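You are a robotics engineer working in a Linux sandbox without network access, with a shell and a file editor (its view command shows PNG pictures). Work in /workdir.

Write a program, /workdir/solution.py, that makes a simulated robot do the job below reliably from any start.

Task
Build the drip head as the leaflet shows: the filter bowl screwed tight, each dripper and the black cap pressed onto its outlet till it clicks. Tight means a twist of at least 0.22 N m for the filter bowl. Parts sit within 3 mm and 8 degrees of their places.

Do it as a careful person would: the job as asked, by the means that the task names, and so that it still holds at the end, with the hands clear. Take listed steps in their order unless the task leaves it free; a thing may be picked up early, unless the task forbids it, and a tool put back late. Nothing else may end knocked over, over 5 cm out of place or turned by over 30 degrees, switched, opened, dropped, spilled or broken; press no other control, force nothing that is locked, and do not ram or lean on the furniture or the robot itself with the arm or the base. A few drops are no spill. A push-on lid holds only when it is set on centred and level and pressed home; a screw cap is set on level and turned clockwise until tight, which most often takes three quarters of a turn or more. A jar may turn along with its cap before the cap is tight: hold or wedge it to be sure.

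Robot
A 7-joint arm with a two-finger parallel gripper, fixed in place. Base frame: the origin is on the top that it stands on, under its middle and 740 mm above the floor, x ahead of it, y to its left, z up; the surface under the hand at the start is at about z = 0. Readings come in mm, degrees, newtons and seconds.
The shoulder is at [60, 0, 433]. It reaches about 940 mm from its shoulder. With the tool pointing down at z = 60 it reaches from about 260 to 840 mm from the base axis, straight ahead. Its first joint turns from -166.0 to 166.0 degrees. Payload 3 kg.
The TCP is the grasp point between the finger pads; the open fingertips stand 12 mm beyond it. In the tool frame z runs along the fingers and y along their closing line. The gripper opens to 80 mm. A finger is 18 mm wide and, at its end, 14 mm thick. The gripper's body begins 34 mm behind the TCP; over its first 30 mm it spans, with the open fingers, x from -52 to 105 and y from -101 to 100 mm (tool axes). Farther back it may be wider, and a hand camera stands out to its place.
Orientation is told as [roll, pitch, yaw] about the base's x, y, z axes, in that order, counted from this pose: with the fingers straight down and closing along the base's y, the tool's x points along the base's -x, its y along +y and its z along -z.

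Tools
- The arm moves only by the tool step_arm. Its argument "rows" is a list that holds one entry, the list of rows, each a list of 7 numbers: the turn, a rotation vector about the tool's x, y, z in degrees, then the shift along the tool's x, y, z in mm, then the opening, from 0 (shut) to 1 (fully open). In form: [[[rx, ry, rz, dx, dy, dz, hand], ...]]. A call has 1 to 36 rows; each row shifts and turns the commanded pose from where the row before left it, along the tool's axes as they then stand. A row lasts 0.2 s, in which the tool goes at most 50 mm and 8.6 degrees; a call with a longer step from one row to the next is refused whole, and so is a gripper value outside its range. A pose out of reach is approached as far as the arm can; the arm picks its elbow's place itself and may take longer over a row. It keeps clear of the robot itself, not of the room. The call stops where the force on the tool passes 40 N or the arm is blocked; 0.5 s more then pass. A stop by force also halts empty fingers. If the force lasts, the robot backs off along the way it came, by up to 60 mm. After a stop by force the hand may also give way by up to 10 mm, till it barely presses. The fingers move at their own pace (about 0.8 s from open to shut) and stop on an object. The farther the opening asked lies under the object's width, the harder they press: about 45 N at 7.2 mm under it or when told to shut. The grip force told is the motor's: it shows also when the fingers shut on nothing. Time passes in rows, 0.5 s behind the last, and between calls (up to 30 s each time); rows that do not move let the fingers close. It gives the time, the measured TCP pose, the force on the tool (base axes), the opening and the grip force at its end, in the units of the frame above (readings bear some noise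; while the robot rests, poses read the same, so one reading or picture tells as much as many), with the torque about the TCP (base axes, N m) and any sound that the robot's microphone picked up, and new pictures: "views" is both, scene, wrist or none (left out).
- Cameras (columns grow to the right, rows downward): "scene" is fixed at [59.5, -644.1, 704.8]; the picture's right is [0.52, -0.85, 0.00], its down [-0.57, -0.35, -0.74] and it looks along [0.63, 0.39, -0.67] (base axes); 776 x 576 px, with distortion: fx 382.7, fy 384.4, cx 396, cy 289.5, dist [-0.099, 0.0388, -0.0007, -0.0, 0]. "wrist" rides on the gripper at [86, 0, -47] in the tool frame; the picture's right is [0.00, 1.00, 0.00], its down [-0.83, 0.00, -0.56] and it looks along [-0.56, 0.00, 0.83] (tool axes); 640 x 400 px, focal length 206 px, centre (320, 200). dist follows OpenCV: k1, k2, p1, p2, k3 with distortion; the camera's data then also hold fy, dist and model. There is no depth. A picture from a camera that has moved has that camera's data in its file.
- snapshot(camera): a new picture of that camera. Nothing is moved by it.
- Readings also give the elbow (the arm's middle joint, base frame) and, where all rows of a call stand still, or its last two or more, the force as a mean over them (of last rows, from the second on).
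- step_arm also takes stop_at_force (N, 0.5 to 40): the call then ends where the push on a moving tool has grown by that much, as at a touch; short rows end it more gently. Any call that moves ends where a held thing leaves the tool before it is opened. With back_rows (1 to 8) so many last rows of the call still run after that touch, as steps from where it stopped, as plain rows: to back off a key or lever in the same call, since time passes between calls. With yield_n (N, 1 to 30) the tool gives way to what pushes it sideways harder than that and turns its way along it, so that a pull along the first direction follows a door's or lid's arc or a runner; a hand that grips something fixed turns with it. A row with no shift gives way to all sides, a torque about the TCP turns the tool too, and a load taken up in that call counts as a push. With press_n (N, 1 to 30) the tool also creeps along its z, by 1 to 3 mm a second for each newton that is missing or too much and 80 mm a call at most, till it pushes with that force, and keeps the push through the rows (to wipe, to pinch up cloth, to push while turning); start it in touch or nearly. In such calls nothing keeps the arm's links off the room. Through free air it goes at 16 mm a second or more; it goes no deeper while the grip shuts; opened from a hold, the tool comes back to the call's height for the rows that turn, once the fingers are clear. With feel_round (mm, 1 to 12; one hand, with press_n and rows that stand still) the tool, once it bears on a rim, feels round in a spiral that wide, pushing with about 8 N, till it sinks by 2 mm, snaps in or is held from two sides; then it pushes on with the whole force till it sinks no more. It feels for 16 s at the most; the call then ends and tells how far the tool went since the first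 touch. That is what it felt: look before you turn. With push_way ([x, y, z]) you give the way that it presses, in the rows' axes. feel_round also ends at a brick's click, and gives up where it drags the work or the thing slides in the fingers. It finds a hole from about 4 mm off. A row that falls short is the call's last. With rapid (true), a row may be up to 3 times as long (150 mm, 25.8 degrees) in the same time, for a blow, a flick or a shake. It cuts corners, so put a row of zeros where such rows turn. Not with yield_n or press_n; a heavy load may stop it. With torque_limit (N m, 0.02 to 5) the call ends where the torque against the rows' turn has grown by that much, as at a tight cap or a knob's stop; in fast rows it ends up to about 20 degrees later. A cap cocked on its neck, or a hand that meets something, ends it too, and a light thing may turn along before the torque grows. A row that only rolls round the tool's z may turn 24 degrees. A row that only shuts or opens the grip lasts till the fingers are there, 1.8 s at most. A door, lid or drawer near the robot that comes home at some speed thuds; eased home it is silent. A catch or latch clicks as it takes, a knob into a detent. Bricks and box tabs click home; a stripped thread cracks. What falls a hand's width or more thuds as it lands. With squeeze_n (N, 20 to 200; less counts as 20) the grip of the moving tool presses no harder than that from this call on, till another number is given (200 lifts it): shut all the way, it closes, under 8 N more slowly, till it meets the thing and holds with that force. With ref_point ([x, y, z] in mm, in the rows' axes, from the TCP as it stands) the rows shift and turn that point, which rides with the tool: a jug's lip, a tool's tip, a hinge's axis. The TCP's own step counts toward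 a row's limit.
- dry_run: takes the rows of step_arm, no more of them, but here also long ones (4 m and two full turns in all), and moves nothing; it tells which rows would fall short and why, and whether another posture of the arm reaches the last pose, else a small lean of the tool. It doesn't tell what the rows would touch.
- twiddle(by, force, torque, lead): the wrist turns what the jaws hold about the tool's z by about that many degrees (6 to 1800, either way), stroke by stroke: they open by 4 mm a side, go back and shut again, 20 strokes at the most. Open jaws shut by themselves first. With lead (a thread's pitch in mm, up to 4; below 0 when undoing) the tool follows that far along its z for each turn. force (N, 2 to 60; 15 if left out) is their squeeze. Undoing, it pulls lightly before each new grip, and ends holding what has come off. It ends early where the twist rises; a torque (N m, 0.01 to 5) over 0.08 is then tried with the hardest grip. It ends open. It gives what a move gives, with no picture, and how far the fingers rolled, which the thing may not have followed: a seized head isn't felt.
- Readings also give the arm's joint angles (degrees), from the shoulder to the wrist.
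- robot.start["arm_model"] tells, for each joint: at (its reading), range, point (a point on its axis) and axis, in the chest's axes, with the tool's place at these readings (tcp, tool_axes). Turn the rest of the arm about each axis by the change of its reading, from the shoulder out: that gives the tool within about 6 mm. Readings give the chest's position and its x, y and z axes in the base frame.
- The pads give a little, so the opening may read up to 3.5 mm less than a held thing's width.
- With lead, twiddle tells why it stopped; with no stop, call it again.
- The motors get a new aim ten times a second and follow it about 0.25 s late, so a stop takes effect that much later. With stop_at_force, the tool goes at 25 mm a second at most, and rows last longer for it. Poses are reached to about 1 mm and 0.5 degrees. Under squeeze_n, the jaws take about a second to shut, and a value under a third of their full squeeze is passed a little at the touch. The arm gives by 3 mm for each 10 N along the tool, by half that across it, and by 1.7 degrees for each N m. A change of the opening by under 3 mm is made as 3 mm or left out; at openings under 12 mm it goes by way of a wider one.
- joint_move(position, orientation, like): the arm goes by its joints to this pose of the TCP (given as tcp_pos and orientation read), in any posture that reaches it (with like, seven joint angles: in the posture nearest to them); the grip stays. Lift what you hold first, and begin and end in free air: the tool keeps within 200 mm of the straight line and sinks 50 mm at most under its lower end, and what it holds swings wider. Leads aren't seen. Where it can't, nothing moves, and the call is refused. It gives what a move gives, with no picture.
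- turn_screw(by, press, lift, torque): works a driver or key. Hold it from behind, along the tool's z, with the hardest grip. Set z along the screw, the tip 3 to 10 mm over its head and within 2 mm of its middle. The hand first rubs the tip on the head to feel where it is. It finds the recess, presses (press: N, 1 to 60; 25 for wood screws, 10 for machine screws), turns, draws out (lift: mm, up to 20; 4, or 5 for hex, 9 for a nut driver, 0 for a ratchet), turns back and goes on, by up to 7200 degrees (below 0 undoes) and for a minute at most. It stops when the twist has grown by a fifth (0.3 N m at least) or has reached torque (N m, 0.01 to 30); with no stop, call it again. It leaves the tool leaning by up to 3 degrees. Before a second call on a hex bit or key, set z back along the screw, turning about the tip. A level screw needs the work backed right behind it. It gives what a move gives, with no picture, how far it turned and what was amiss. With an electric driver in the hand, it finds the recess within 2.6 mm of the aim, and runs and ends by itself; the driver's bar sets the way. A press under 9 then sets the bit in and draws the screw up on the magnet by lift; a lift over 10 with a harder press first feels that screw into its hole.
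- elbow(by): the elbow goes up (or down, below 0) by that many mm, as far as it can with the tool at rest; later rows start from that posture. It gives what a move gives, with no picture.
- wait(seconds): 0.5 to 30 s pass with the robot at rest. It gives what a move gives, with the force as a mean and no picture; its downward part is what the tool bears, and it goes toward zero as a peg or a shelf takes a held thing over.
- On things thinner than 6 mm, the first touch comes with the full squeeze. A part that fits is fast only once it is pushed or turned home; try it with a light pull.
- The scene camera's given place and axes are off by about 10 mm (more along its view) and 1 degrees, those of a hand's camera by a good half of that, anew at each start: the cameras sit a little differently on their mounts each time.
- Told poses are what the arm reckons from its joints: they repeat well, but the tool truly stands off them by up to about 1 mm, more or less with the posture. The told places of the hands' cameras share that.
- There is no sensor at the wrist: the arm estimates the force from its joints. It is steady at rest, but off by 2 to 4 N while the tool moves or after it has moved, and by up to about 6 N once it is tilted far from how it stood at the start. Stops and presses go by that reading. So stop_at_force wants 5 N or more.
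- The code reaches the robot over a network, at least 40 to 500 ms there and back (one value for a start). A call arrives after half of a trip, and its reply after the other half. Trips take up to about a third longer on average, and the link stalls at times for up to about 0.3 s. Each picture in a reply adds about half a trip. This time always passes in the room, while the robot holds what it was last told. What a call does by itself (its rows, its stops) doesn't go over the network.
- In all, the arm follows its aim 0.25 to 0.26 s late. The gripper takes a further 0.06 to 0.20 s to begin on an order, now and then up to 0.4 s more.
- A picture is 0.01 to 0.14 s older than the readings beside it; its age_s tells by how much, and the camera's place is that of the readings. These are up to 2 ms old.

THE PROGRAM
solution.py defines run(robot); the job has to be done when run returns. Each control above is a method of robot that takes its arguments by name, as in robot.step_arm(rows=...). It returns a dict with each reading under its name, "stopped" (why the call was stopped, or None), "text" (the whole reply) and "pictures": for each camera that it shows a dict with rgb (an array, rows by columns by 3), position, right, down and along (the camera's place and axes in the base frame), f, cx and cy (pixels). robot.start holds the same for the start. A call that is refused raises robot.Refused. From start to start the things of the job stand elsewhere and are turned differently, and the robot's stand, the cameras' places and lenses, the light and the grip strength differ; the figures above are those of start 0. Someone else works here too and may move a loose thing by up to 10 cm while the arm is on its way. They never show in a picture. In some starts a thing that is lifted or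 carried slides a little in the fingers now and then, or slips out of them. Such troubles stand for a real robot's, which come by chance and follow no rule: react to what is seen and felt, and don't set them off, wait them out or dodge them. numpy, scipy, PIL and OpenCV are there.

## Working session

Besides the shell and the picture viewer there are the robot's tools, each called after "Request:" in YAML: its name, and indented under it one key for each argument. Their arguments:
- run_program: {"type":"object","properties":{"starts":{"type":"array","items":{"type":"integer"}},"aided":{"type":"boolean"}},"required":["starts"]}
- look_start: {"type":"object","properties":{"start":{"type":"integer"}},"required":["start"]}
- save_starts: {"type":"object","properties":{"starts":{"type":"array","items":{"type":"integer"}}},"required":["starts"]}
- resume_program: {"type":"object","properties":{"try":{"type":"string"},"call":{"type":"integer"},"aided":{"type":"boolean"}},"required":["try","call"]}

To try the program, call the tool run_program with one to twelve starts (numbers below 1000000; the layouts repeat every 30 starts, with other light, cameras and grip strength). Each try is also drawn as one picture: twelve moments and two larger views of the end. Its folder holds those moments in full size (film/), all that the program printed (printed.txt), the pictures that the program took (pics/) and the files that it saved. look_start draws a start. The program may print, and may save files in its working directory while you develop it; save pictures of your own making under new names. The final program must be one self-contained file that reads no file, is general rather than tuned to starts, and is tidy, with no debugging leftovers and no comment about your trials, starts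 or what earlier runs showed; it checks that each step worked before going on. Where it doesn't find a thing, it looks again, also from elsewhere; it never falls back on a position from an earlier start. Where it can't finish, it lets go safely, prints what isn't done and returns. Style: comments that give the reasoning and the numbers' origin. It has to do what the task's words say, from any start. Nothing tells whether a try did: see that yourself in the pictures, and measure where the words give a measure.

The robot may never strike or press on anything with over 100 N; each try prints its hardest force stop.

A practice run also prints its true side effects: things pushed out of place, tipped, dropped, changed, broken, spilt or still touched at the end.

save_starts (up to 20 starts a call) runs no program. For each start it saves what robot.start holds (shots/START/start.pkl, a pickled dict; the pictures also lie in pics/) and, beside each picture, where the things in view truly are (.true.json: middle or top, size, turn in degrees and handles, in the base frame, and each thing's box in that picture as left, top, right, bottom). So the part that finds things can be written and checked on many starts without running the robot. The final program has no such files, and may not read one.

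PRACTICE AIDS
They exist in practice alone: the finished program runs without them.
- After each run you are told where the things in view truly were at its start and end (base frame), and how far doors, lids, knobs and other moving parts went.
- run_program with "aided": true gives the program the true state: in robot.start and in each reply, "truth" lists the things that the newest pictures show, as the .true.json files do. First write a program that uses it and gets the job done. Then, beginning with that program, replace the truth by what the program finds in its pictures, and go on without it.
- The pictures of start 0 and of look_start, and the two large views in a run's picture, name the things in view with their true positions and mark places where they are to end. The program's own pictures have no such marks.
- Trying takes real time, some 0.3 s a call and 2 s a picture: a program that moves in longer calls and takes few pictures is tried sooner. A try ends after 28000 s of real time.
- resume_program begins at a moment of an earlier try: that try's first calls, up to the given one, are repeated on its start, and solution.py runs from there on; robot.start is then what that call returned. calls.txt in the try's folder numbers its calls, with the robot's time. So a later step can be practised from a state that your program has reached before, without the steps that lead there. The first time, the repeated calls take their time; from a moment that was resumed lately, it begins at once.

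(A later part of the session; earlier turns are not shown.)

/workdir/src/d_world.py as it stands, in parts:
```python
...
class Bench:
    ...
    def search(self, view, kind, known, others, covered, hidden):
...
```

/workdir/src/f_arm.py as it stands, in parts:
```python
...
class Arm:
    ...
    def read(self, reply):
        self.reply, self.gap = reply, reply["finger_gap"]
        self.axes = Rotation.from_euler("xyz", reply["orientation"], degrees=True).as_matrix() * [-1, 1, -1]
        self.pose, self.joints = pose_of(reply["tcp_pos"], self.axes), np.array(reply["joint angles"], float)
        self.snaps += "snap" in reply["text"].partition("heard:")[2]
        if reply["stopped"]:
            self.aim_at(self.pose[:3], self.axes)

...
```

```bash
cd /workdir && for s in 45 46 58 59; do echo "== $s"; grep -n "DROP\|TROUBLE" runs/045_start$s/log.txt | tail -4; tail -22 runs/045_start$s/log.txt | cut -c1-230 | head -14; done
```

```text
== 45
110:TROUBLE a move ended early: dropped
112:DROP screen [ 70. -94. 156.]
167:DROP screen [  0.   0. 104.]
170:TROUBLE a move ended early: dropped
#138 joint_move   t203.4 [588.5, 138.1, 105.5] [0.2, 0.5, 32.0] F [-1.3, -1.6, -1.0] T [0.25, -0.17, 0.03] gap 24.6 18.2 q [14, 35, 0, 124, 0, 21, -17] 
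#139 joint_move   t204.5 [537.2, 144.1, 125.0] [-0.1, 0.1, 33.3] F [-1.8, -0.8, -2.9] T [-0.05, -0.19, 0.02] gap 24.6 18.0 q [16, 28, 0, 135, -1, 17, -16] 
#140 joint_move   t205.4 [536.9, 145.1, 104.1] [-0.1, 0.2, 33.3] F [-0.9, 0.3, -2.8] T [-0.15, -0.22, 0.13] gap 24.6 18.3 q [16, 31, 0, 134, -1, 15, -15] 
DROP screen [  0.   0. 104.]
#141 step_arm 1  t206.3 [537.3, 145.0, 104.6] [-0.1, 0.2, 33.3] F [-0.7, -0.7, -2.1] T [-0.08, -0.25, 0.14] gap 47.6 0.1 q [16, 31, 0, 134, -1, 15, -15] mean force: [-0.8, -0.23, -2.32]
#142 step_arm 2  t208.2 [537.3, 145.0, 104.5] [-0.1, 0.2, 33.3] F [-0.7, -0.7, -2.2] T [-0.08, -0.22, 0.15] gap 24.9 17.8 q [16, 31, 0, 134, -1, 15, -15] mean force: [-0.69, -0.68, -2.15]
TROUBLE a move ended early: dropped
#143 step_arm 3  t209.3 [536.9, 144.6, 144.9] [-0.1, 0.2, 33.3] F [-1.7, -2.2, -1.6] T [0.11, -0.33, 0.04] gap 24.9 17.9 q [16, 24, 1, 136, -1, 20, -16] 
#144 joint_move   t210.4 [579.1, 146.8, 121.5] [0.1, 0.7, 35.4] F [-0.5, 0.5, 0.0] T [-0.24, -0.18, -0.07] gap 24.9 17.4 q [15, 32, 1, 127, -2, 22, -18] 
#145 joint_move   t211.5 [620.6, 148.7, 98.1] [0.0, 0.7, 37.3] F [-3.3, -2.3, -1.2] T [0.11, -0.43, -0.02] gap 24.9 17.8 q [15, 40, 0, 117, 0, 24, -22] 
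#146 joint_move   t212.6 [662.4, 151.3, 75.0] [-0.1, 0.1, 39.8] F [-0.9, -1.1, -2.2] T [-0.06, -0.11, 0.0] gap 24.9 17.6 q [15, 47, -1, 106, 2, 27, -27] 
#147 step_arm 6 {'stop_at_force': 10.0} t214.1 [662.6, 151.9, 68.4] [-0.1, 0.1, 39.9] F [-0.5, -1.6, -2.0] T [0.04, -0.26, 0.05] gap 24.9 17.7 q [15, 48, -1, 106, 2, 26, -27] stopped in row 4: the force on the tool changed by as m
#148 step_arm 3  t215.3 [661.9, 151.7, 108.5] [-0.1, 0.1, 39.9] F [-1.7, -1.9, -1.6] T [0.02, -0.25, 0.06] gap 24.9 18.1 q [15, 42, -1, 108, 1, 29, -26] 
#149 joint_move   t216.2 [637.0, 151.0, 74.5] [-0.1, 0.1, 39.9] F [-3.0, -0.8, -3.0] T [0.1, -0.43, -0.04] gap 24.9 17.7 q [13, 44, 1, 112, -2, 24, -24] 
== 46
70:TROUBLE a move ended early: dropped
250:TROUBLE the bowl jams before it is down
416:DROP blue [75. -0. 69.]
419:TROUBLE a move ended early: dropped
#344 step_arm 1  t627.1 [655.0, 108.8, 68.8] [0.0, 20.9, 39.7] F [-0.9, 1.2, 2.2] T [0.25, -0.13, 0.02] gap 41.7 0.1 q [12, 52, 1, 93, -13, 54, -18] mean force: [-0.98, 1.16, 2.19]
#345 step_arm 2  t628.5 [655.0, 108.8, 68.8] [0.0, 20.9, 39.7] F [-0.9, 1.1, 2.3] T [0.26, -0.12, 0.03] gap 18.3 30.6 q [12, 52, 1, 93, -13, 54, -18] mean force: [-0.95, 1.16, 2.25]
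TROUBLE a move ended early: dropped
#346 step_arm 3  t629.6 [655.6, 108.9, 108.7] [0.0, 20.9, 39.7] F [0.6, 0.2, -0.6] T [0.19, 0.06, 0.13] gap 18.3 29.4 q [11, 48, 2, 95, -13, 57, -18] 
#347 joint_move   t630.6 [655.6, 110.0, 109.3] [0.0, 20.9, 39.7] F [0.8, 0.0, -0.1] T [0.13, -0.02, 0.09] gap 18.3 30.7 q [14, 48, -2, 95, -10, 57, -20] 
#348 joint_move   t631.7 [696.2, 65.8, 108.9] [0.1, 21.1, 39.8] F [-0.4, 0.7, 0.5] T [0.11, 0.02, 0.02] gap 18.3 29.8 q [9, 52, -1, 85, -11, 61, -24] 
#349 joint_move   t632.8 [736.7, 22.2, 108.7] [0.1, 21.1, 39.8] F [-1.0, 0.0, -0.5] T [0.22, 0.13, -0.12] gap 18.3 30.2 q [4, 59, 2, 73, -15, 66, -27] 
#350 joint_move   t633.9 [736.8, 22.0, 109.2] [-0.1, 21.0, 20.3] F [-0.1, 1.0, -0.3] T [0.2, 0.05, 0.07] gap 18.3 29.7 q [5, 61, -3, 68, -4, 71, -15] 
#351 joint_move   t634.8 [739.3, -18.1, 110.0] [0.0, 21.0, 19.8] F [-1.2, -0.6, -0.5] T [0.38, 0.08, 0.2] gap 18.3 29.5 q [1, 61, -1, 68, -6, 71, -16] 
#352 joint_move   t635.7 [740.6, -58.2, 109.5] [0.0, 21.0, 19.9] F [-0.8, 2.0, 0.1] T [-0.03, 0.02, -0.02] gap 18.3 30.3 q [-4, 62, 1, 67, -10, 71, -18] 
#353 joint_move   t636.7 [740.3, -58.1, 47.9] [0.0, 21.0, 19.8] F [-0.7, 0.0, 1.4] T [0.34, -0.12, 0.08] gap 18.3 30.4 q [-4, 70, 1, 61, -10, 69, -18] 
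#354 step_arm 6 {'stop_at_force': 10.0} t638.7 [740.9, -58.0, 31.5] [0.0, 21.1, 19.8] F [-0.9, -0.9, 1.3] T [0.2, -0.06, -0.02] gap 18.3 29.8 q [-4, 73, 1, 58, -10, 68, -18] stopped in row 6: the force on the tool changed by as mu
#355 step_arm 3  t639.9 [739.9, -58.3, 71.6] [0.0, 21.1, 19.8] F [-1.0, -0.9, -0.2] T [0.46, 0.07, 0.01] gap 18.3 30.3 q [-4, 67, 1, 64, -10, 69, -18] 
#356 joint_move   t641.1 [715.2, -56.3, 47.8] [0.0, 21.1, 0.0] F [-1.8, -0.8, 1.4] T [0.4, -0.19, -0.09] gap 18.3 29.6 q [-5, 66, 1, 70, -3, 66, -3] 
== 58
174:DROP bowl [169. -94. 186.]
177:TROUBLE a move ended early: dropped
391:DROP red [112.   1.  68.]
394:TROUBLE a move ended early: dropped
align [-0.7  0.2 -0. ] [-0.3 -0.1 -7.3  0.   0.5]
#316 step_arm 3  t516.4 [560.7, 68.6, 67.6] [-0.1, 0.2, 130.0] F [0.8, 0.1, 0.5] T [-0.1, 0.09, 0.06] gap 18.9 37.9 q [8, 38, 0, 131, -1, 12, -122] mean force: [0.79, 0.17, 0.45] | stops so far: 1, the hardest at 40 N
DROP red [112.   1.  68.]
#317 step_arm 1  t517.6 [560.6, 68.6, 67.5] [-0.1, 0.2, 130.0] F [0.8, 0.1, 0.7] T [-0.12, 0.09, 0.06] gap 41.9 0.1 q [8, 38, 0, 131, -1, 12, -122] mean force: [0.8, 0.15, 0.58] | stops so far: 1, the hardest at 40 N
#318 step_arm 2  t519.0 [561.2, 69.1, 68.0] [-0.1, 0.2, 130.0] F [1.1, 0.3, 1.0] T [-0.09, 0.14, 0.01] gap 18.5 37.8 q [8, 38, 0, 131, -1, 12, -122] mean force: [1.12, 0.5, 0.96] | stops so far: 1, the hardest at 40 N
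TROUBLE a move ended early: dropped
#319 step_arm 3  t520.1 [560.9, 69.1, 107.7] [-0.1, 0.2, 130.0] F [0.4, 0.0, 1.1] T [-0.22, -0.01, 0.16] gap 18.5 37.6 q [7, 31, 0, 133, -1, 16, -121] stops so far: 1, the hardest at 40 N
#320 joint_move   t521.3 [623.3, 63.4, 108.2] [0.1, 0.1, 134.6] F [0.9, -0.2, 0.5] T [-0.13, 0.11, 0.31] gap 18.5 37.8 q [4, 37, 2, 121, -3, 23, -126] stops so far: 1, the hardest at 40 N
#321 joint_move   t522.5 [687.1, 57.7, 107.9] [-0.1, 0.2, 140.0] F [0.9, -0.3, -0.6] T [-0.1, 0.07, 0.12] gap 18.5 38.2 q [4, 43, 1, 106, -2, 30, -134] stops so far: 1, the hardest at 40 N
#322 joint_move   t523.5 [686.2, 57.4, 46.1] [-0.1, 0.1, 140.0] F [1.0, -0.3, 1.5] T [-0.26, -0.05, 0.13] gap 18.5 37.5 q [4, 52, 1, 102, -3, 26, -133] stops so far: 1, the hardest at 40 N
#323 step_arm 6 {'stop_at_force': 10.0} t525.5 [686.8, 57.2, 29.8] [0.0, 0.1, 140.0] F [0.3, 0.7, 1.5] T [-0.26, 0.07, 0.18] gap 18.5 37.4 q [4, 54, 2, 101, -3, 25, -133] stops so far: 1, the hardest at 40 N | stopped in row 6: th
#324 step_arm 3  t526.7 [686.2, 57.0, 70.2] [0.0, 0.1, 140.0] F [0.8, 0.8, 0.4] T [-0.3, 0.01, 0.16] gap 18.5 38.0 q [3, 48, 2, 104, -4, 27, -132] stops so far: 1, the hardest at 40 N
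#325 joint_move   t527.7 [709.2, 27.9, 46.5] [-0.1, 0.1, 140.0] F [0.7, 0.3, 0.7] T [-0.18, -0.05, -0.07] gap 18.5 38.2 q [1, 54, 1, 97, -2, 28, -136] stops so far: 1, the hardest at 40 N
#326 step_arm 6 {'stop_at_force': 10.0} t529.7 [709.2, 27.4, 29.8] [-0.1, 0.1, 140.0] F [1.1, 0.9, 0.9] T [-0.18, 0.0, 0.07] gap 18.5 38.0 q [1, 57, 1, 96, -2, 28, -136] stops so far: 1, the hardest at 40 N | stopped in row 6: the
== 59
179:DROP bowl [ -1.   1. 157.]
182:TROUBLE a move ended early: dropped
484:DROP yellow [189.   1.  75.]
487:TROUBLE a move ended early: dropped
#395 joint_move   t629.2 [230.7, 582.6, 74.6] [0.1, 0.2, 89.9] F [-0.1, 2.6, 1.5] T [-0.31, -0.04, -0.08] gap 18.9 33.2 q [72, 46, 1, 110, -2, 25, -15] 
DROP yellow [189.   1.  75.]
#396 step_arm 1  t630.4 [230.9, 583.3, 75.0] [0.1, 0.2, 89.9] F [-0.4, 2.6, 1.7] T [-0.33, -0.07, -0.08] gap 41.9 0.0 q [72, 46, 2, 109, -2, 25, -15] mean force: [-0.25, 2.48, 1.56]
#397 step_arm 2  t631.8 [230.9, 583.3, 74.9] [0.1, 0.2, 89.9] F [-0.3, 2.4, 1.5] T [-0.3, -0.06, -0.08] gap 3.8 33.1 q [72, 46, 1, 109, -2, 25, -15] mean force: [-0.33, 2.55, 1.6]
TROUBLE a move ended early: dropped
#398 step_arm 3  t633.0 [231.3, 583.0, 114.5] [0.1, 0.2, 89.9] F [-0.3, 3.2, -0.9] T [-0.35, -0.01, -0.06] gap 3.8 32.9 q [73, 40, 1, 112, -1, 28, -16] 
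#399 joint_move   t634.0 [287.2, 571.5, 114.5] [0.2, 0.8, 86.9] F [-0.9, 2.6, 0.1] T [-0.27, -0.1, -0.05] gap 3.8 32.6 q [68, 41, 0, 110, 0, 30, -18] 
#400 joint_move   t634.9 [342.2, 560.3, 114.4] [0.1, 0.9, 84.3] F [-1.7, 1.6, 0.6] T [-0.34, -0.2, 0.0] gap 3.8 33.1 q [64, 43, 0, 107, 0, 32, -21] 
#401 joint_move   t635.8 [397.7, 549.1, 114.1] [0.1, 0.6, 82.2] F [-0.9, 3.6, 0.5] T [-0.51, -0.05, -0.21] gap 3.8 32.7 q [59, 45, -1, 102, 0, 34, -24] 
#402 joint_move   t636.8 [453.0, 538.3, 114.4] [-0.2, 0.1, 80.1] F [-0.7, 1.4, 0.5] T [-0.19, -0.03, -0.16] gap 3.8 32.6 q [55, 47, -1, 97, 1, 36, -27] 
#403 joint_move   t637.8 [452.5, 537.9, 45.5] [-0.2, 0.1, 80.1] F [-0.3, 2.2, 1.9] T [-0.25, 0.04, -0.08] gap 3.8 32.9 q [54, 56, 0, 92, 0, 31, -26] 
#404 step_arm 6 {'stop_at_force': 10.0} t639.3 [452.9, 537.9, 37.5] [-0.2, 0.1, 80.1] F [-0.2, 2.3, 2.1] T [-0.33, 0.06, -0.09] gap 3.8 32.6 q [54, 58, 0, 92, 0, 31, -26] stopped in row 5: the force on the tool changed by as much 
#405 step_arm 3  t640.5 [453.0, 537.9, 77.5] [-0.2, 0.2, 80.1] F [-0.4, 2.9, 0.2] T [-0.3, 0.09, -0.13] gap 4.2 32.6 q [54, 52, 0, 95, 0, 33, -26] 
#406 joint_move   t641.6 [490.7, 535.7, 45.4] [-0.2, 0.1, 80.1] F [-1.4, 2.7, 1.6] T [-0.35, -0.11, -0.1] gap 4.2 33.0 q [51, 59, 0, 86, 0, 34, -29] 
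```

```bash
cd /workdir && cat dev/lg.py dev/tr.py dev/odd.sh; ls runs | tail -30 | tr '\n' ' '
```

```text
"""python3 dev/lg.py RUN [from [to]] [-n] : compact log; -n notes only"""
import sys,re
a=[x for x in sys.argv[1:] if x[0]!='-']; lo=int(a[1]) if len(a)>1 else 0; hi=int(a[2]) if len(a)>2 else 10**6; n=0
for l in open(f'/workdir/runs/{a[0]}/log.txt'):
    l=re.sub(r"\{'position.*?\}",'',l.rstrip()); l=re.sub(r'stops so far.*? N( \| )?','',l); m=re.match(r'#(\d+)',l)
    if m: n=int(m.group(1))
    if not lo<=n<=hi: continue
    if '-n' in sys.argv:
        if m and 'stopped' not in l and 'heard' not in l or 'as was asked' in l or l.startswith(('hold','align','MARK hover','hover')) and '-v' not in sys.argv: continue
        if not m: l=f'({n}) '+l
    l=re.sub(r'mean force: \[.*?\]( \| )?','',l); l=re.sub(r", 'push_way': \[.*?\]",'',l); l=l.replace('step_arm ','').replace(', ',' ').replace("'",'')
    l=re.sub(r'; the commanded pose.*?(\||$)',' ',l).replace('the force on the tool changed by as much as was asked','touch')
    if '-q' not in sys.argv: l=re.sub(r' q \[.*?\]','',l)
    if '-t' not in sys.argv: l=re.sub(r' T \[.*?\]','',l); l=re.sub(r' t\d+\.\d','',l)
    print(l[:420])
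"""python3 dev/tr.py RUN word : changes of the truth of things with that word"""
import sys,pickle
D=pickle.load(open(f'/workdir/runs/{sys.argv[1]}/log.pkl','rb')); seen=set(); lo=int(sys.argv[3]) if len(sys.argv)>3 else 0; hi=int(sys.argv[4]) if len(sys.argv)>4 else 1e9
for i,e in enumerate(D['log']):
    for t in e['truth'] or []:
        k=(t['name'],*t['centre'],t.get('tilt'),t['yaw'])
        if sys.argv[2] in t['name'] and k not in seen and lo<=e['n']<=hi: seen.add(k); print(f"#{e['n']} pic{i}",t['name'][:6],[round(x) for x in t['centre']],'tilt',t.get('tilt'),'yaw',t['yaw'])
for d in /workdir/runs/$1_start*; do r=$(basename $d); python3 /workdir/dev/lg.py $r -q | grep -E "^#" | grep -E "leant|passed its|blocked|thud|short|crack|left the" | sed "s/^/${r#*start} /" | cut -c1-250; done
042_start23 042_start24 042_start26 042_start6 042_start9 043_start14 043_start30 043_start33 043_start34 043_start35 043_start37 043_start38 043_start39 043_start41 043_start49 043_start56 043_start6 044_start56 045_start40 045_start43 045_start45 045_start46 045_start47 045_start48 045_start50 045_start52 045_start55 045_start57 045_start58 045_start59 
```

```bash
cd /workdir && cat > dev/slips.py <<'E'
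import glob,re,sys
for d in sorted(glob.glob('/workdir/runs/*')):
    if int(d.split('/')[-1][:3])<int(sys.argv[1]): continue
    try: L=open(d+'/log.txt').read().split('\n')
    except: continue
    t0=None; out=[]; picks=0; kind=''; purpose=''; held=0
    for l in L:
        if l.startswith('PLAN'): kind=l.split()[1].split('(')[0]; purpose=l.split()[-1]
        m=re.search(r' t(\d+\.\d) \[(.*?)\]',l)
        if not m: continue
        t=float(m.group(1)); p=[float(x) for x in m.group(2).split(',')]
        if 'squeeze_n' in l and '35.0' not in l: t0=t; p0=p; picks+=1
        if 'left the tool' in l and t0: out.append(f"{kind[:3]}/{purpose[:1]} {t-t0:.0f}s d{((p[0]-p0[0])**2+(p[1]-p0[1])**2)**.5:.0f} z{p[2]:.0f}")
    if out: print(d.split('/')[-1],picks,'picks:',' | '.join(out))
E
python3 dev/slips.py 30
```

```text
030_start8 2 picks: gas/F 8s d52 z19
032_start3 26 picks: bow/T 44s d2 z157
032_start4 1 picks: gas/T 4s d240 z95
032_start7 1 picks: gas/T 3s d86 z96
033_start8 34 picks: red/F 10s d2 z38 | red/T 3s d1 z153
035_start26 4 picks: bow/T 3s d1 z130
035_start9 30 picks: blu/F 8s d1 z38
042_start12 20 picks: bow/t 3s d1 z76
042_start14 12 picks: blu/m 4s d107 z65 | red/t 5s d2 z49
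042_start19 23 picks: red/m 3s d0 z78
042_start26 18 picks: yel/t 7s d132 z38
042_start6 21 picks: gre/t 8s d4 z59 | gre/t 4s d17 z60
043_start33 19 picks: gre/m 5s d1 z120
043_start38 19 picks: yel/t 7s d18 z41
043_start6 21 picks: bow/m 4s d2 z187
045_start40 50 picks: bow/m 4s d1 z186 | bow/m 2s d1 z130
045_start47 14 picks: blu/s 6s d96 z50
045_start55 34 picks: blu/t 10s d1 z47 | blu/t 13s d1 z48 | yel/t 14s d1 z47 | red/t 11s d2 z47 | red/t 11s d7 z42
```

```bash
cd /workdir && python3 dev/lg.py 045_start46 150 260 -n | cut -c1-200 | head -60; python3 dev/tr.py 045_start46 bowl
```

```text
(153) bowl foot 50.6
#159 14 {torque_limit: 0.3} [648.5 34.7 98.0] [0.3 -0.1 37.7] F [0.9 -0.5 2.5] gap 51.1 29.2 stopped in row 9: the torque grew by the amount asked 
(159) stroke 76 True -0.03
(163) stroke 24 False 0.03
(167) stroke 120 False 0.1
#171 14 {torque_limit: 0.3} [647.8 34.3 97.3] [0.1 0.1 74.9] F [0.3 -0.9 0.9] gap 50.3 29.9 stopped in row 6: the torque grew by the amount asked 
(171) stroke 38 True -0.01
(175) stroke 24 False -0.13
#179 14 {torque_limit: 0.3} [647.7 34.8 97.6] [-0.1 0.0 90.7] F [0.8 0.1 0.5] gap 50.3 29.9 stopped in row 4: the torque grew by the amount asked 
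(179) stroke 23 True 0.02
#183 32 {torque_limit: 0.42} [647.4 35.1 97.9] [0.0 0.2 102.9] F [-0.3 0.0 1.2] gap 50.3 30.1 stopped in row 16: the torque grew by the amount asked 
(183) stroke 10 True -0.04
(187) proud 5.1
(192) stroke -120 False -0.16
(196) stroke -120 False -0.11
(200) stroke -120 False -0.1
(204) stroke -120 False -0.11
(205) TROUBLE the bowl jams before it is down
(216) stroke 120 False 0.1
#220 14 {torque_limit: 0.3} [647.9 34.4 97.5] [0.0 -0.1 95.2] F [-1.3 0.5 1.1] gap 51.1 30.0 stopped in row 5: the torque grew by the amount asked 
(220) stroke 18 True 0.02
(224) stroke 24 False -0.07
#228 14 {torque_limit: 0.3} [647.7 34.8 98.0] [0.2 0.1 90.2] F [-1.4 0.1 0.9] gap 50.7 29.9 stopped in row 4: the torque grew by the amount asked 
(228) stroke 23 True -0.09
(232) stroke 24 False -0.07
(236) stroke 120 False -0.28
(240) stroke 120 False -0.06
#244 14 {torque_limit: 0.3} [648.0 34.6 97.5] [0.0 0.0 51.3] F [-0.5 -0.1 2.2] gap 49.9 29.6 stopped in row 8: the torque grew by the amount asked 
(244) stroke 62 True -0.04
(248) stroke 24 False -0.07
#252 14 {torque_limit: 0.3} [648.0 34.2 97.4] [0.1 0.1 -6.6] F [-0.3 0.1 0.5] gap 50.7 30.0 stopped in row 14: the torque grew by the amount asked 
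(252) stroke 120 True 0.08
(256) stroke 24 False 0.01
#260 14 {torque_limit: 0.3} [648.1 34.1 96.5] [0.0 0.1 1.3] F [0.5 0.1 0.0] gap 50.7 29.8 stopped in row 13: the torque grew by the amount asked 
(260) stroke 112 True -0.05
#4 pic0 filter [739, -105, 27] tilt 93 yaw -29.0
#116 pic29 filter [745, -60, 27] tilt 93 yaw -16.0
#134 pic31 filter [738, -86, 35] tilt 0 yaw -131.0
#148 pic33 filter [647, 35, 147] tilt 0 yaw -78.0
#150 pic34 filter [647, 35, 138] tilt 1 yaw -78.0
#288 pic35 filter [648, 34, 75] tilt 0 yaw -51.0
```

```bash
cd /workdir && python3 dev/lg.py 045_start52 -n | cut -c1-160 | grep -n -A14 "DROP bowl" | head -70; python3 dev/tr.py 045_start52 bowl; ls runs/045_start52
```

```text
14:(131) DROP bowl [ -0.   2. 165.]
15-(133) TROUBLE a move ended early: dropped
16-(144) stroke 120 False 0.14
17-(148) stroke 120 False 0.16
18-(152) stroke 120 False 0.2
19-(156) stroke 120 False 0.25
20-(160) stroke 120 False 0.18
21-#164 14 {torque_limit: 0.3} [522.0 126.8 98.4] [0.3 0.0 -4.1] F [-0.1 1.0 0.5] gap 50.8 36.5 stopped in row 14: the torque grew by the amount asked 
22-(164) stroke 119 True 0.11
23-(168) stroke 24 False 0.16
24-(172) stroke 120 False 0.06
25-(176) stroke 120 False 0.1
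26-(180) stroke 120 False 0.02
27-(184) stroke 24 False 0.03
28-(188) stroke 120 False 0.04
#5 pic0 filter [618, 40, 27] tilt 93 yaw 57.0
#118 pic27 filter [672, 211, 35] tilt 0 yaw -121.0
calls.txt
film
film.png
first.pkl
log.pkl
log.txt
pics
printed.txt
solution.py
```

```bash
cd /workdir && for d in runs/04[235]_start*; do echo -n "$(basename $d): "; python3 - $d <<'E'
import sys,re
L=open(sys.argv[1]+'/log.txt').read().split('\n'); o=[]; tot=0
for i,l in enumerate(L):
    if l.startswith('stroke'):
        w=l.split(); slow='0.42' in L[i-1]; tot+=int(w[1])
        if w[2]=='True' : o.append(('S' if slow else 'q')+f"{w[1]}({w[3]})")
    if l.startswith('proud') and tot: o.append(f"tot{tot} P{l.split()[1]}")
print(' '.join(o)[:330])
E
done
```

```text
042_start1: q45(0.05) q53(-0.38) S0(-0.12) tot962 P0.0
042_start11: q86(0.18) q108(0.09) q119(-0.15) S1(-0.35) tot962 P-0.2
042_start12: q119(-0.33) S0(0.14) tot960 P-0.3
042_start14: q47(0.05) q103(0.08) q42(-0.34) S-1(-0.03) tot959 P0.2
042_start19: q119(-0.15) S2(0.07) tot961 P0.0
042_start2: q119(0.43) S1(-0.25) tot960 P0.6
042_start21: q118(-0.31) S0(0.15) tot958 P0.3
042_start23: q42(0.12) q22(0.11) q9(-0.07) S-1(-0.04) tot960 P-0.1
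042_start24: q65(0.12) q2(-0.17) S2(0.23) tot996 P-0.5
042_start26: q118(0.1) q100(-0.04) S3(-0.15) tot965 P-0.6
042_start6: q120(-0.12) S2(-0.06) tot962 P0.4
042_start9: q119(0.13) S0(-0.24) tot958 P-0.3
043_start14: q118(-0.51) S1(-0.11) tot960 P0.3
043_start30: q28(0.01) q46(0.01) S12(-0.13) tot1070 P0.1
043_start33: q119(-0.12) S2(0.11) tot961 P0.5
043_start34: q1(-0.31) S0(0.01) tot962 P2.2
043_start35: q119(-0.13) S0(0.07) tot959 P0.4
043_start37: q58(0.18) q120(0.34) q11(-0.16) S2(0.15) tot959 P-0.5
043_start38: q119(0.01) S0(-0.04) tot958 P-0.3
043_start39: q118(-0.2) S0(-0.03) tot958 P-0.8
043_start41: q0(-0.16) S0(0.17) tot959 P0.2
043_start49: q118(-0.33) S1(0.11) tot959 P-0.3
043_start56: q119(-0.07) S1(-0.23) tot960 P-0.1
043_start6: q94(-0.15) q17(-0.13) S17(-0.08) tot992 P0.1
045_start40: 
045_start43: 
045_start45: 
045_start46: q76(-0.03) q38(-0.01) q23(0.02) S10(-0.04) tot315 P5.1 q18(0.02) q23(-0.09) q62(-0.04) S120(0.08) q112(-0.05) q41(-0.41) S-1(0.05) tot930 P-0.1
045_start47: q8(-0.04) q91(-0.27) S-1(-0.07) tot1082 P-0.2
045_start48: 
045_start50: 
045_start52: q119(0.11) q67(0.17) q73(0.18) q115(0.15) q87(0.15) q117(0.03) q84(-0.08) q57(-0.06)
045_start55: q118(-0.66) S0(-0.21) tot957 P-0.6
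045_start57: q119(-0.22) S-1(0.06) tot958 P-0.3
045_start58: q15(-0.05) q54(0.22) S3(0.1) S17(-0.23) tot976 P-0.0
045_start59: q119(-0.21) S2(-0.16) tot1081 P-0.6
```

```bash
cd /workdir && python3 dev/lg.py 045_start46 176 188 -q -t| cut -c1-220;  python3 dev/lg.py 045_start52 128 146 -t| cut -c1-220; cat runs/045_start52/printed.txt | tail -20 | cut -c1-200
```

```text
#176 1  t286.6 [647.8 34.8 97.5] [0.1 0.1 89.3] F [0.8 0.6 0.6] T [0.13 0.17 -0.15] gap 61.6 0.1 q [7 40 -3 115 4 25 -89] 
#177 6  t288.4 [648.3 35.0 97.9] [-0.3 0.1 113.3] F [-1.5 0.8 1.4] T [0.21 -0.12 -0.11] gap 61.6 0.0 q [1 40 2 115 -3 24 -108] 
#178 1 {squeeze_n: 35.0} t290.3 [647.4 34.8 97.8] [-0.1 0.0 113.3] F [-1.3 1.4 1.0] T [0.25 -0.06 -0.24] gap 50.3 30.3 q [1 40 2 116 -3 24 -108] 
#179 14 {torque_limit: 0.3} t291.9 [647.7 34.8 97.6] [-0.1 0.0 90.7] F [0.8 0.1 0.5] T [0.19 0.06 0.02] gap 50.3 29.9 q [6 40 -2 115 3 24 -89] stopped in row 4: the torque grew by the amount asked 
stroke 23 True 0.02
#180 1  t292.9 [647.7 34.9 97.6] [-0.1 0.0 90.7] F [0.8 0.5 0.4] T [0.19 0.06 0.05] gap 62.4 0.1 q [6 40 -2 115 3 24 -89] 
#181 6  t294.6 [647.9 35.2 98.0] [-0.1 0.2 113.5] F [-1.1 -1.4 1.5] T [0.39 -0.3 -0.4] gap 62.4 0.1 q [1 40 2 115 -4 24 -107] 
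#182 1 {squeeze_n: 35.0} t296.3 [647.3 35.0 97.9] [0.0 0.2 113.5] F [-1.2 -0.9 1.3] T [0.33 -0.25 -0.31] gap 50.3 30.1 q [1 40 2 115 -4 24 -107] 
#183 32 {torque_limit: 0.42} t302.1 [647.4 35.1 97.9] [0.0 0.2 102.9] F [-0.3 0.0 1.2] T [0.44 -0.01 -0.04] gap 50.3 30.1 q [3 40 1 115 -2 24 -98] stopped in row 16: the torque grew by the amount asked 
stroke 10 True -0.04
#184 1  t303.1 [647.5 35.0 97.8] [0.0 0.2 102.9] F [-0.2 -0.4 1.1] T [0.44 -0.01 -0.06] gap 62.0 0.1 q [3 40 1 115 -2 24 -98] 
#185 4  t304.5 [647.4 35.4 142.6] [0.0 0.2 102.9] F [-1.4 -0.9 0.6] T [0.3 -0.18 -0.15] gap 62.0 0.1 q [2 34 1 118 -2 28 -98] 
#186 1  t305.9 [647.4 35.4 142.5] [0.0 0.2 102.9] F [-1.5 -0.9 0.5] T [0.31 -0.19 -0.15] gap 16.4 0.0 q [2 34 1 118 -2 28 -98] 
#187 30 {stop_at_force: 6.0} t310.9 [647.7 35.3 127.6] [0.0 0.2 102.9] F [-1.1 -0.8 1.4] T [0.47 -0.05 -0.02] gap 16.4 0.0 q [2 36 1 117 -2 27 -98] stopped in row 22: touch 
proud 5.1
#188 2  t311.9 [647.6 34.6 147.5] [0.0 0.2 102.9] F [0.4 -0.3 -0.7] T [0.15 -0.08 -0.05] gap 16.4 0.1 q [2 34 1 118 -2 29 -98]
#128 joint_move   t199.2 [621.7 182.7 185.7] [0.8 0.1 78.5] F [0.0 1.3 -0.7] T [0.02 0.03 -0.05] gap 51.0 37.1
#129 joint_move   t200.5 [572.0 154.6 186.2] [0.4 -0.2 96.9] F [-0.5 0.8 -0.3] T [0.09 0.07 0.02] gap 51.0 37.3
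#130 joint_move   t201.7 [522.2 126.9 186.3] [0.2 0.3 115.3] F [0.2 1.2 -0.5] T [0.1 0.08 0.09] gap 51.0 36.8
#131 joint_move   t202.6 [520.5 126.2 165.1] [0.2 0.1 115.2] F [-1.1 0.1 0.0] T [0.17 -0.08 0.19] gap 51.0 36.7
DROP bowl [ -0.   2. 165.]
#132 1  t203.5 [520.5 126.2 165.2] [0.2 0.1 115.2] F [-1.2 0.1 0.6] T [0.17 -0.09 0.19] gap 72.0 0.0 
#133 2  t205.3 [520.5 126.2 165.2] [0.2 0.1 115.2] F [-1.2 0.1 0.6] T [0.17 -0.09 0.19] gap 0.0 28.6 
TROUBLE a move ended early: dropped
#134 4  t206.7 [520.3 125.9 225.5] [0.1 0.1 115.2] F [-0.9 -0.7 -1.8] T [0.31 -0.07 0.04] gap 0.0 28.6
#135 1  t207.8 [520.4 125.9 225.4] [0.1 0.1 115.2] F [-0.9 -0.6 -1.8] T [0.3 -0.06 0.04] gap 20.0 0.1 
#136 1  t209.0 [520.4 125.9 225.4] [0.1 0.1 115.2] F [-0.9 -0.6 -1.8] T [0.3 -0.07 0.04] gap 69.8 0.1 
#137 joint_move   t211.1 [522.1 126.5 138.9] [0.1 0.1 60.1] F [-0.5 0.1 1.2] T [0.01 -0.07 0.06] gap 69.8 0.1
#138 11 {stop_at_force: 10.0} t213.9 [521.6 126.1 96.3] [0.1 0.1 60.2] F [0.2 0.4 0.2] T [0.15 0.06 0.14] gap 69.8 0.1
#139 1 {squeeze_n: 20.0} t215.7 [521.7 126.1 96.3] [0.1 0.1 60.2] F [0.2 0.4 0.4] T [0.14 -0.03 0.15] gap 51.0 18.6 
#140 1  t217.1 [521.7 126.1 96.3] [0.1 0.1 60.2] F [0.2 0.4 0.2] T [0.13 -0.01 0.15] gap 60.0 0.1 
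#141 2  t218.1 [521.6 126.1 96.3] [0.1 0.1 60.2] F [0.2 0.3 0.3] T [0.15 -0.02 0.14] gap 60.0 0.0
#142 10  t220.7 [520.9 126.7 97.8] [-0.2 0.1 115.4] F [-0.3 0.6 -0.7] T [0.14 0.0 0.1] gap 60.0 0.0 
#143 1 {squeeze_n: 35.0} t222.2 [521.2 126.8 97.7] [-0.2 0.1 115.4] F [-0.8 0.6 0.0] T [0.08 -0.01 0.06] gap 50.5 36.7 
#144 14 {torque_limit: 0.3} t225.6 [522.0 126.5 97.9] [-0.1 -0.2 -4.9] F [0.6 -1.0 4.9] T [0.0 0.05 0.14] gap 50.5 37.4
stroke 120 False 0.14
#145 1  t227.0 [521.9 126.6 97.9] [-0.1 -0.2 -5.1] F [-1.3 0.6 0.1] T [0.05 -0.15 0.11] gap 61.5 0.1 
#146 20  t231.5 [521.0 126.8 97.8] [0.2 -0.1 115.4] F [-0.9 -0.4 -0.3] T [0.33 -0.07 0.14] gap 61.5 0.0 
DROP gasket 0 1 65
DROP bowl 0 2 165
T: the bowl does not get tight
T: the bowl does not get tight
T: the bowl does not get tight
T: the bowl does not get tight
T: the bowl does not get tight
FAIL the bowl does not get tight
calls 816 clock 2124.8 cpu 22
```

```bash
cd /workdir && python3 dev/lg.py 045_start40 0 520 -n | cut -c1-170 | tail -42; python3 dev/tr.py 045_start40 filter 100 700
```

```text
(35) bowl(511.0,-74.7,27.2|-154 m0.98 c0.46) gasket(800.0,-47.8,12.0|up m0.82 c0.91) blue(709.0,-39.4,10.0|129 m0.85 c0.95) green(829.5,259.8,10.0|9 m0.89 c0.89) red(697.
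(35) MARK step0 call 35
(37) PLAN gasket(800.1,-47.6,12.0|up m0.84 c1.00) [800.1 -47.6 23.7 -180.0 0.0] 0.0 [607.9 97.6 65.8 180.8 0.0] 18 mount
(48) DROP gasket [ 0. -1. 95.]
(50) TROUBLE a move ended early: dropped
(60) gasket proud -0.6 0.77
(60) MARK step1 call 60
(62) PLAN screen(732.0,143.5,31.0|up m0.90 c1.00) [732.0 143.5 46.0 -180.0 0.0] 40.0 [607.9 97.6 81.6 180.8 0.0] 4 mount
(72) DROP screen [ -1.   1. 105.]
(74) TROUBLE a move ended early: dropped
(75) DROP screen [ -0.   0. 146.]
(87) proud -0.4
(88) MARK step2 call 88
(92) PLAN bowl(512.3,-75.2,27.2|-153 m0.99 c1.00) [495.0 -84.1 26.2 -152.9 50.0] 64.0 [732.8 99.6 54.5 100.0 -42.0] 34 turn
(114) PLAN bowl(732.4,99.8,35.0|up m0.98 c1.00) [732.4 99.8 54.0 60.0 0.0] 64.0 [607.9 97.6 93.6 60.8 0.0] 5 mount
#123 joint_move   [731.4 98.9 185.5] [0.1 -0.2 60.1] F [2.3 -1.2 -1.3] gap 0.0 0.1 heard: thud | stopped: the held thing left the tool 
(123) TROUBLE a move ended early: the held thing left the tool 
(127) PLAN bowl(820.5,49.5,27.2|-30 m0.96 c0.93) [822.3 48.5 27.1 150.0 0.0] 64.0 [757.9 97.7 26.7 90.0 0.0] 50 shift
(142) PLAN bowl(756.8,99.3,27.2|-90 m0.97 c1.00) [756.8 79.8 26.2 -89.9 50.0] 64.0 [732.8 99.6 54.5 100.0 -42.0] 20 turn
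(161) PLAN bowl(732.7,114.1,35.0|up m0.98 c1.00) [732.7 114.1 54.0 60.0 0.0] 64.0 [607.9 97.6 93.6 60.8 0.0] 5 mount
#169 joint_move   [732.2 113.0 129.9] [0.0 -0.1 60.2] F [1.0 0.6 -0.6] gap 9.8 0.0 stopped: the held thing left the tool 
(169) TROUBLE a move ended early: the held thing left the tool 
(173) PLAN bowl(819.9,117.4,27.2|1 m0.97 c0.96) [821.9 117.4 27.1 0.6 0.0] 64.0 [757.9 97.7 26.7 -90.0 0.0] 50 shift
(187) PLAN bowl(756.5,98.8,27.2|-90 m0.98 c1.00) [756.7 79.4 26.2 -89.6 50.0] 64.0 [732.8 99.6 54.5 100.0 -42.0] 16 turn
(204) PLAN bowl(731.9,100.3,35.0|up m0.98 c1.00) [731.9 100.3 54.0 60.0 0.0] 64.0 [607.9 97.6 93.6 60.8 0.0] 5 mount
(215) DROP bowl [ -0.   1. 165.]
(217) TROUBLE a move ended early: dropped
(251) PLAN bowl(589.3,28.7,27.2|-177 m0.81 c0.56) [587.3 28.6 27.1 -162.0 10.0] 64.0 [757.9 97.7 26.7 -90.0 10.0] 150 shift
(257) TROUBLE the bowl part has moved
(325) PLAN bowl(589.5,29.0,27.2|-176 m0.81 c0.56) [587.5 28.9 27.1 -161.5 10.0] 64.0 [757.9 97.7 26.7 -90.0 10.0] 148 shift
(331) TROUBLE the bowl part has moved
(372) TROUBLE the bowl part was not found
(410) TROUBLE the bowl part was not found
(470) PLAN bowl(589.2,28.2,27.2|-177 m0.81 c0.56) [587.2 28.1 27.1 -161.8 10.0] 64.0 [757.9 97.7 26.7 -90.0 10.0] 133 shift
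(476) TROUBLE the bowl part has moved
#114 pic22 filter [608, 99, 67] tilt 0 yaw -134.0
#114 pic22 filter [732, 101, 35] tilt 0 yaw -80.0
#127 pic24 filter [820, 51, 27] tilt 93 yaw -122.0
#142 pic26 filter [757, 100, 27] tilt 93 yaw 178.0
#161 pic28 filter [732, 115, 35] tilt 0 yaw 37.0
#173 pic30 filter [819, 119, 27] tilt 93 yaw 95.0
#187 pic32 filter [756, 101, 27] tilt 93 yaw 5.0
#204 pic34 filter [732, 102, 35] tilt 0 yaw 137.0
#227 pic36 filter [607, 98, 67] tilt 0 yaw -138.0
#227 pic36 filter [608, 98, 75] tilt 0 yaw -179.0
```

```bash
cd /workdir && python3 dev/lg.py 045_start48 60 400 -n | cut -c1-170 | head -30; python3 dev/tr.py 045_start48 screen 0 700
```

```text
(65) gasket proud -0.4 0.79
(65) MARK step1 call 65
(73) PLAN screen(540.1,-74.3,31.0|up m0.86 c1.00) [540.1 -74.3 46.0 120.0 0.0] 40.0 [539.3 73.7 82.0 121.4 0.0] 5 mount
(84) DROP screen [ -1.   0. 105.]
(86) TROUBLE a move ended early: dropped
(87) DROP screen [ -2.   1. 145.]
(111) PLAN screen(577.8,573.7,31.0|up m0.66 c1.00) [577.8 573.7 46.0 -30.0 -10.0] 40.0 [539.3 73.7 82.0 -28.6 -10.0] 67 mount
(115) TROUBLE the screen part has moved
(124) PLAN screen(532.9,565.7,13.0|1 m0.75 c1.00) [514.3 565.2 20.0 16.4 0.0] 46.0 [701.8 267.0 20.0 160.0 0.0] 147 shift
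(132) TROUBLE the screen part is not in the grip
#136 joint_move   [526.6 566.9 87.9] [2.5 22.5 -13.6] F [-5.1 -1.4 2.5] gap 45.5 0.2 stopped: the force on the tool passed its limit at 58 N (the readings are from after 
(136) TROUBLE a move ended early: the force on the tool passed its limit at 58 N (the readings are from after the stop) 
(146) PLAN screen(532.8,564.9,13.0|1 m0.75 c1.00) [514.2 564.6 14.0 196.2 0.0] 46.0 [701.8 267.0 14.0 -20.0 0.0] 126 shift
(153) TROUBLE the hand met something over the screen part
(167) PLAN screen(560.2,568.1,13.0|3 m0.74 c1.00) [562.2 568.2 20.0 153.4 0.0] 54.0 [634.9 298.6 20.0 130.0 0.0] 159 shift
#170 joint_move   [538.7 567.5 93.8] [3.6 -0.3 156.3] F [-1.6 -3.6 5.1] gap 53.5 0.1 stopped: the force on the tool passed its limit at 45 N (the readings are from after 
(170) TROUBLE a move ended early: the force on the tool passed its limit at 45 N (the readings are from after the stop) 
(182) NO WAY screen(705.0,516.5,31.0|up m0.82 c0.98)
(194) PLAN screen(559.6,565.6,13.0|2 m0.78 c1.00) [561.6 565.7 18.4 182.2 10.0] 40.0 [682.4 274.1 18.4 -20.0 10.0] 119 shift
(199) TROUBLE the hand met something over the screen part
(209) PLAN screen(560.0,565.6,13.0|2 m0.77 c1.00) [562.0 565.6 18.4 16.7 -10.0] 46.0 [682.4 274.1 18.4 160.0 -10.0] 124 shift
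#212 joint_move   [551.2 561.4 72.2] [-1.7 -8.5 29.3] F [-2.7 -5.1 5.5] gap 45.5 0.1 stopped: the force on the tool passed its limit at 51 N (the readings are from after 
(212) TROUBLE a move ended early: the force on the tool passed its limit at 51 N (the readings are from after the stop) 
(222) PLAN screen(510.6,567.2,31.0|up m0.69 c0.99) [510.6 567.2 46.0 0.0 0.0] 40.0 [539.3 73.7 82.0 1.4 0.0] 11 mount
(229) TROUBLE the screen part is not in the grip
(240) PLAN screen(557.5,566.1,13.0|5 m0.77 c1.00) [559.5 566.3 18.4 4.9 -10.0] 40.0 [682.4 274.1 18.4 160.0 -10.0] 113 shift
#243 joint_move   [541.6 567.1 69.9] [-2.9 -7.2 19.6] F [-1.3 -1.6 1.3] gap 39.9 0.0 stopped: the force on the tool passed its limit at 56 N (the readings are from after 
(243) TROUBLE a move ended early: the force on the tool passed its limit at 56 N (the readings are from after the stop) 
(278) PLAN screen(567.9,569.1,31.0|up m0.66 c1.00) [567.9 569.1 46.0 -105.0 0.0] 40.0 [539.3 73.7 82.0 256.4 0.0] 12 mount
(281) TROUBLE the screen part has moved
#4 pic0 filter [541, -75, 31] tilt 0 yaw -130.0
#98 pic24 filter [540, 73, 67] tilt 0 yaw -131.0
```

```bash
cd /workdir && python3 dev/lg.py 045_start48 84 100 | cut -c1-190;  python3 dev/lg.py 045_start40 215 228 | cut -c1-190; cat dev/pics.py; grep -n "snap" runs/045_start48/log.txt | sed -n 24,34p
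```

```text
#84 joint_move   [539.0 72.3 105.1] [-0.1 -0.1 121.4] F [-0.6 -0.3 1.7] gap 23.8 19.8
DROP screen [ -1.   0. 105.]
#85 1  [539.0 72.2 105.1] [-0.1 -0.1 121.4] F [-0.7 -0.3 1.9] gap 47.9 0.1 
#86 2  [539.0 72.2 105.1] [-0.1 -0.1 121.4] F [-0.6 -0.2 1.8] gap 24.1 17.9 
TROUBLE a move ended early: dropped
#87 3  [538.4 72.1 144.9] [-0.1 -0.1 121.4] F [-0.8 -1.1 0.6] gap 24.1 17.6
DROP screen [ -2.   1. 145.]
#88 1  [538.4 72.1 144.9] [-0.1 -0.1 121.4] F [-0.8 -1.1 0.7] gap 48.2 0.1 
#89 2  [538.4 72.1 144.8] [-0.1 -0.1 121.4] F [-0.7 -0.9 0.7] gap 0.0 3.9 
#90 1  [538.4 72.1 144.7] [-0.1 -0.1 121.4] F [-0.8 -1.0 0.7] gap 20.1 0.1 
#91 1  [538.5 72.0 144.7] [-0.1 -0.1 121.4] F [-0.8 -1.1 0.7] gap 45.9 0.1 
#92 joint_move   [539.0 72.8 126.8] [-0.1 -0.1 121.4] F [-0.7 0.2 0.7] gap 45.9 0.1
#93 11 {stop_at_force: 10.0} [539.5 73.0 113.4] [-0.1 -0.1 121.4] F [-0.7 -0.8 1.8] gap 45.9 0.0 stopped in row 5: touch 
#94 1 {squeeze_n: 20.0} [538.7 73.2 114.0] [-0.1 0.1 121.4] F [-1.1 0.2 1.4] gap 0.0 14.1 
#95 1  [538.7 73.2 114.0] [-0.1 0.1 121.4] F [-1.2 0.1 1.4] gap 36.0 0.1 
#96 3  [538.8 73.4 159.1] [-0.1 0.1 121.4] F [-0.5 0.1 -1.9] gap 36.0 0.0
#97 joint_move   [503.8 134.2 172.6] [0.0 14.9 120.2] F [-0.5 -1.8 0.7] gap 36.0 0.1
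#98 snap 24
#99 joint_move   [569.4 318.1 152.5] [3.4 13.8 153.8] F [-0.8 -1.4 1.5] gap 36.0 0.1
#100 joint_move   [634.7 501.8 133.6] [0.1 14.9 -179.8] F [0.4 -1.9 1.2] gap 36.0 0.1
#215 joint_move   [606.6 97.5 165.0] [0.1 0.1 109.9] F [3.2 1.3 0.8] gap 50.3 37.8
DROP bowl [ -0.   1. 165.]
#216 1  [606.6 97.5 164.9] [0.1 0.1 109.9] F [3.9 1.0 1.0] gap 72.2 0.1 
#217 2  [606.6 97.5 164.8] [0.1 0.1 109.9] F [3.8 0.9 1.0] gap 0.0 24.3 
TROUBLE a move ended early: dropped
#218 4  [606.2 97.4 225.2] [0.2 0.0 109.9] F [2.0 1.3 0.0] gap 0.0 23.7
#219 1  [606.2 97.4 225.2] [0.1 0.0 109.9] F [1.8 1.3 -0.1] gap 19.9 0.0 
#220 1  [606.2 97.4 225.1] [0.1 0.0 109.9] F [1.9 1.3 0.1] gap 69.4 0.1 
#221 joint_move   [607.6 97.9 138.5] [0.3 0.1 60.7] F [1.4 0.6 1.3] gap 69.4 0.1
#222 11 {stop_at_force: 10.0} [608.6 97.2 122.9] [-0.5 -0.1 60.5] F [2.7 1.9 -1.0] gap 69.4 0.0 stopped in row 7: touch 
#223 1 {squeeze_n: 20.0} [607.9 97.3 123.0] [0.1 0.0 60.5] F [1.6 2.2 -0.5] gap 0.0 29.3 
#224 1  [607.9 97.3 123.0] [0.1 0.0 60.6] F [1.6 2.1 -0.5] gap 59.7 0.1 
#225 3  [607.7 97.8 168.0] [0.1 0.0 60.5] F [2.6 2.5 2.7] gap 59.7 0.1
#226 joint_move   [642.0 158.7 172.3] [0.0 15.2 60.1] F [1.9 0.0 -0.3] gap 59.7 0.0
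#227 snap 36
#228 joint_move   [765.3 30.7 172.5] [0.0 15.0 60.1] F [0.8 1.5 -0.9] gap 59.7 0.1
"""python3 dev/pics.py RUN i j k ... [z] : montage of logged pictures"""
import sys,pickle,cv2,numpy as np
D=pickle.load(open(f'/workdir/runs/{sys.argv[1]}/log.pkl','rb')); a=sys.argv[2:]; z='z' in a
ims=[]
for i in [int(x) for x in a if x!='z']:
    im=np.ascontiguousarray(D['log'][i]['pic']['rgb'][...,::-1])
    if z: im=cv2.resize(im[165:355,190:450],(520,380),interpolation=cv2.INTER_CUBIC)
    cv2.putText(im,str(i),(5,20),0,.7,(255,0,255),2); ims.append(im)
c=min(len(ims),4 if z and len(ims)>6 else 3 if z else 2)
while len(ims)%c: ims.append(0*ims[0])
cv2.imwrite('/workdir/dev/a.png',np.vstack([np.hstack(ims[i:i+c]) for i in range(0,len(ims),c)]))
86:#76 snap 23
112:#98 snap 24
115:#101 snap 25
117:#103 snap 26
119:#105 snap 27
121:#107 snap 28
125:#111 snap 29
130:#115 snap 30
137:#120 snap 31
139:#122 snap 32
141:#124 snap 33
```

```bash
cd /workdir && cat > /tmp/fs.py <<'E'
import glob,re
from collections import Counter
C=Counter()
for d in sorted(glob.glob('/workdir/runs/04[345]*')):
    L=[l for l in open(d+'/log.txt').read().split('\n') if l.startswith('#') and ' snap ' not in l]
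    for a,b,c in zip(L,L[1:],L[2:]):
        if "'stop_at_force': 10.0" in b and int(b.split()[2])<14:
            k=('joint' if 'joint_move' in a else 'rows','stopped' in b); C[k]+=1
            z=lambda l:float(re.search(r' t\d+\.\d \[(.*?)\]',l).group(1).split(',')[2]); t=lambda l:float(re.search(r' t(\d+\.\d) ',l).group(1))
            if k[1] and C[k]<70: print(d[-11:],b.split()[0],k[0],'rows',b.split()[2],re.search(r'in row \d+',b).group(0),z(a),z(b),z(c),'gap',re.search(r'gap (\S+)',b).group(1),re.search(r'F (\[.*?\])',a).group(1),re.search(r'F (\[.*?\])',b).group(1))
print(C)
E
python3 /tmp/fs.py
```

```text
045_start40 #222 joint rows 11 in row 7 138.5 122.9 123.0 gap 69.4 [1.4, 0.6, 1.3] [2.7, 1.9, -1.0]
045_start45 #147 joint rows 6 in row 4 75.0 68.4 108.5 gap 24.9 [-0.9, -1.1, -2.2] [-0.5, -1.6, -2.0]
045_start45 #150 joint rows 6 in row 4 74.5 68.3 107.9 gap 24.9 [-3.0, -0.8, -3.0] [-2.0, -1.0, -1.9]
045_start45 #153 joint rows 6 in row 5 75.9 68.1 68.0 gap 24.9 [-2.8, -1.3, -2.3] [-1.4, -1.2, -0.9]
045_start46 #354 joint rows 6 in row 6 47.9 31.5 71.6 gap 18.3 [-0.7, 0.0, 1.4] [-0.9, -0.9, 1.3]
045_start46 #357 joint rows 6 in row 6 47.8 31.2 70.7 gap 18.3 [-1.8, -0.8, 1.4] [0.2, -0.3, 3.0]
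045_start46 #360 joint rows 7 in row 7 48.1 31.2 31.1 gap 18.3 [0.1, -0.9, 1.0] [-0.5, -2.6, 2.4]
045_start48 #93 joint rows 11 in row 5 126.8 113.4 114.0 gap 45.9 [-0.7, 0.2, 0.7] [-0.7, -0.8, 1.8]
045_start48 #153 rows rows 8 in row 8 45.4 20.0 60.1 gap 46.2 [-0.8, -0.8, 2.9] [-0.9, 1.6, 2.9]
045_start48 #199 rows rows 9 in row 3 54.0 50.9 91.1 gap 38.9 [5.1, -0.7, 7.2] [-0.2, 0.1, 0.8]
045_start57 #90 joint rows 6 in row 6 74.8 58.8 99.0 gap 25.2 [-0.6, 1.0, 0.9] [1.8, 1.1, -0.7]
045_start58 #323 joint rows 6 in row 6 46.1 29.8 70.2 gap 18.5 [1.0, -0.3, 1.5] [0.3, 0.7, 1.5]
045_start58 #326 joint rows 6 in row 6 46.5 29.8 69.7 gap 18.5 [0.7, 0.3, 0.7] [1.1, 0.9, 0.9]
045_start58 #330 joint rows 6 in row 6 46.8 29.7 29.6 gap 18.5 [0.4, 0.5, 0.7] [0.4, 0.4, 0.8]
045_start59 #404 joint rows 6 in row 5 45.5 37.5 77.5 gap 3.8 [-0.3, 2.2, 1.9] [-0.2, 2.3, 2.1]
045_start59 #407 joint rows 6 in row 5 45.4 37.2 77.1 gap 4.2 [-1.4, 2.7, 1.6] [0.5, 2.0, 2.0]
045_start59 #410 joint rows 6 in row 5 46.0 37.1 37.1 gap 4.2 [-0.2, 2.5, 2.3] [0.2, 2.3, 2.4]
Counter({('rows', False): 416, ('joint', False): 221, ('joint', True): 15, ('rows', True): 2})
```

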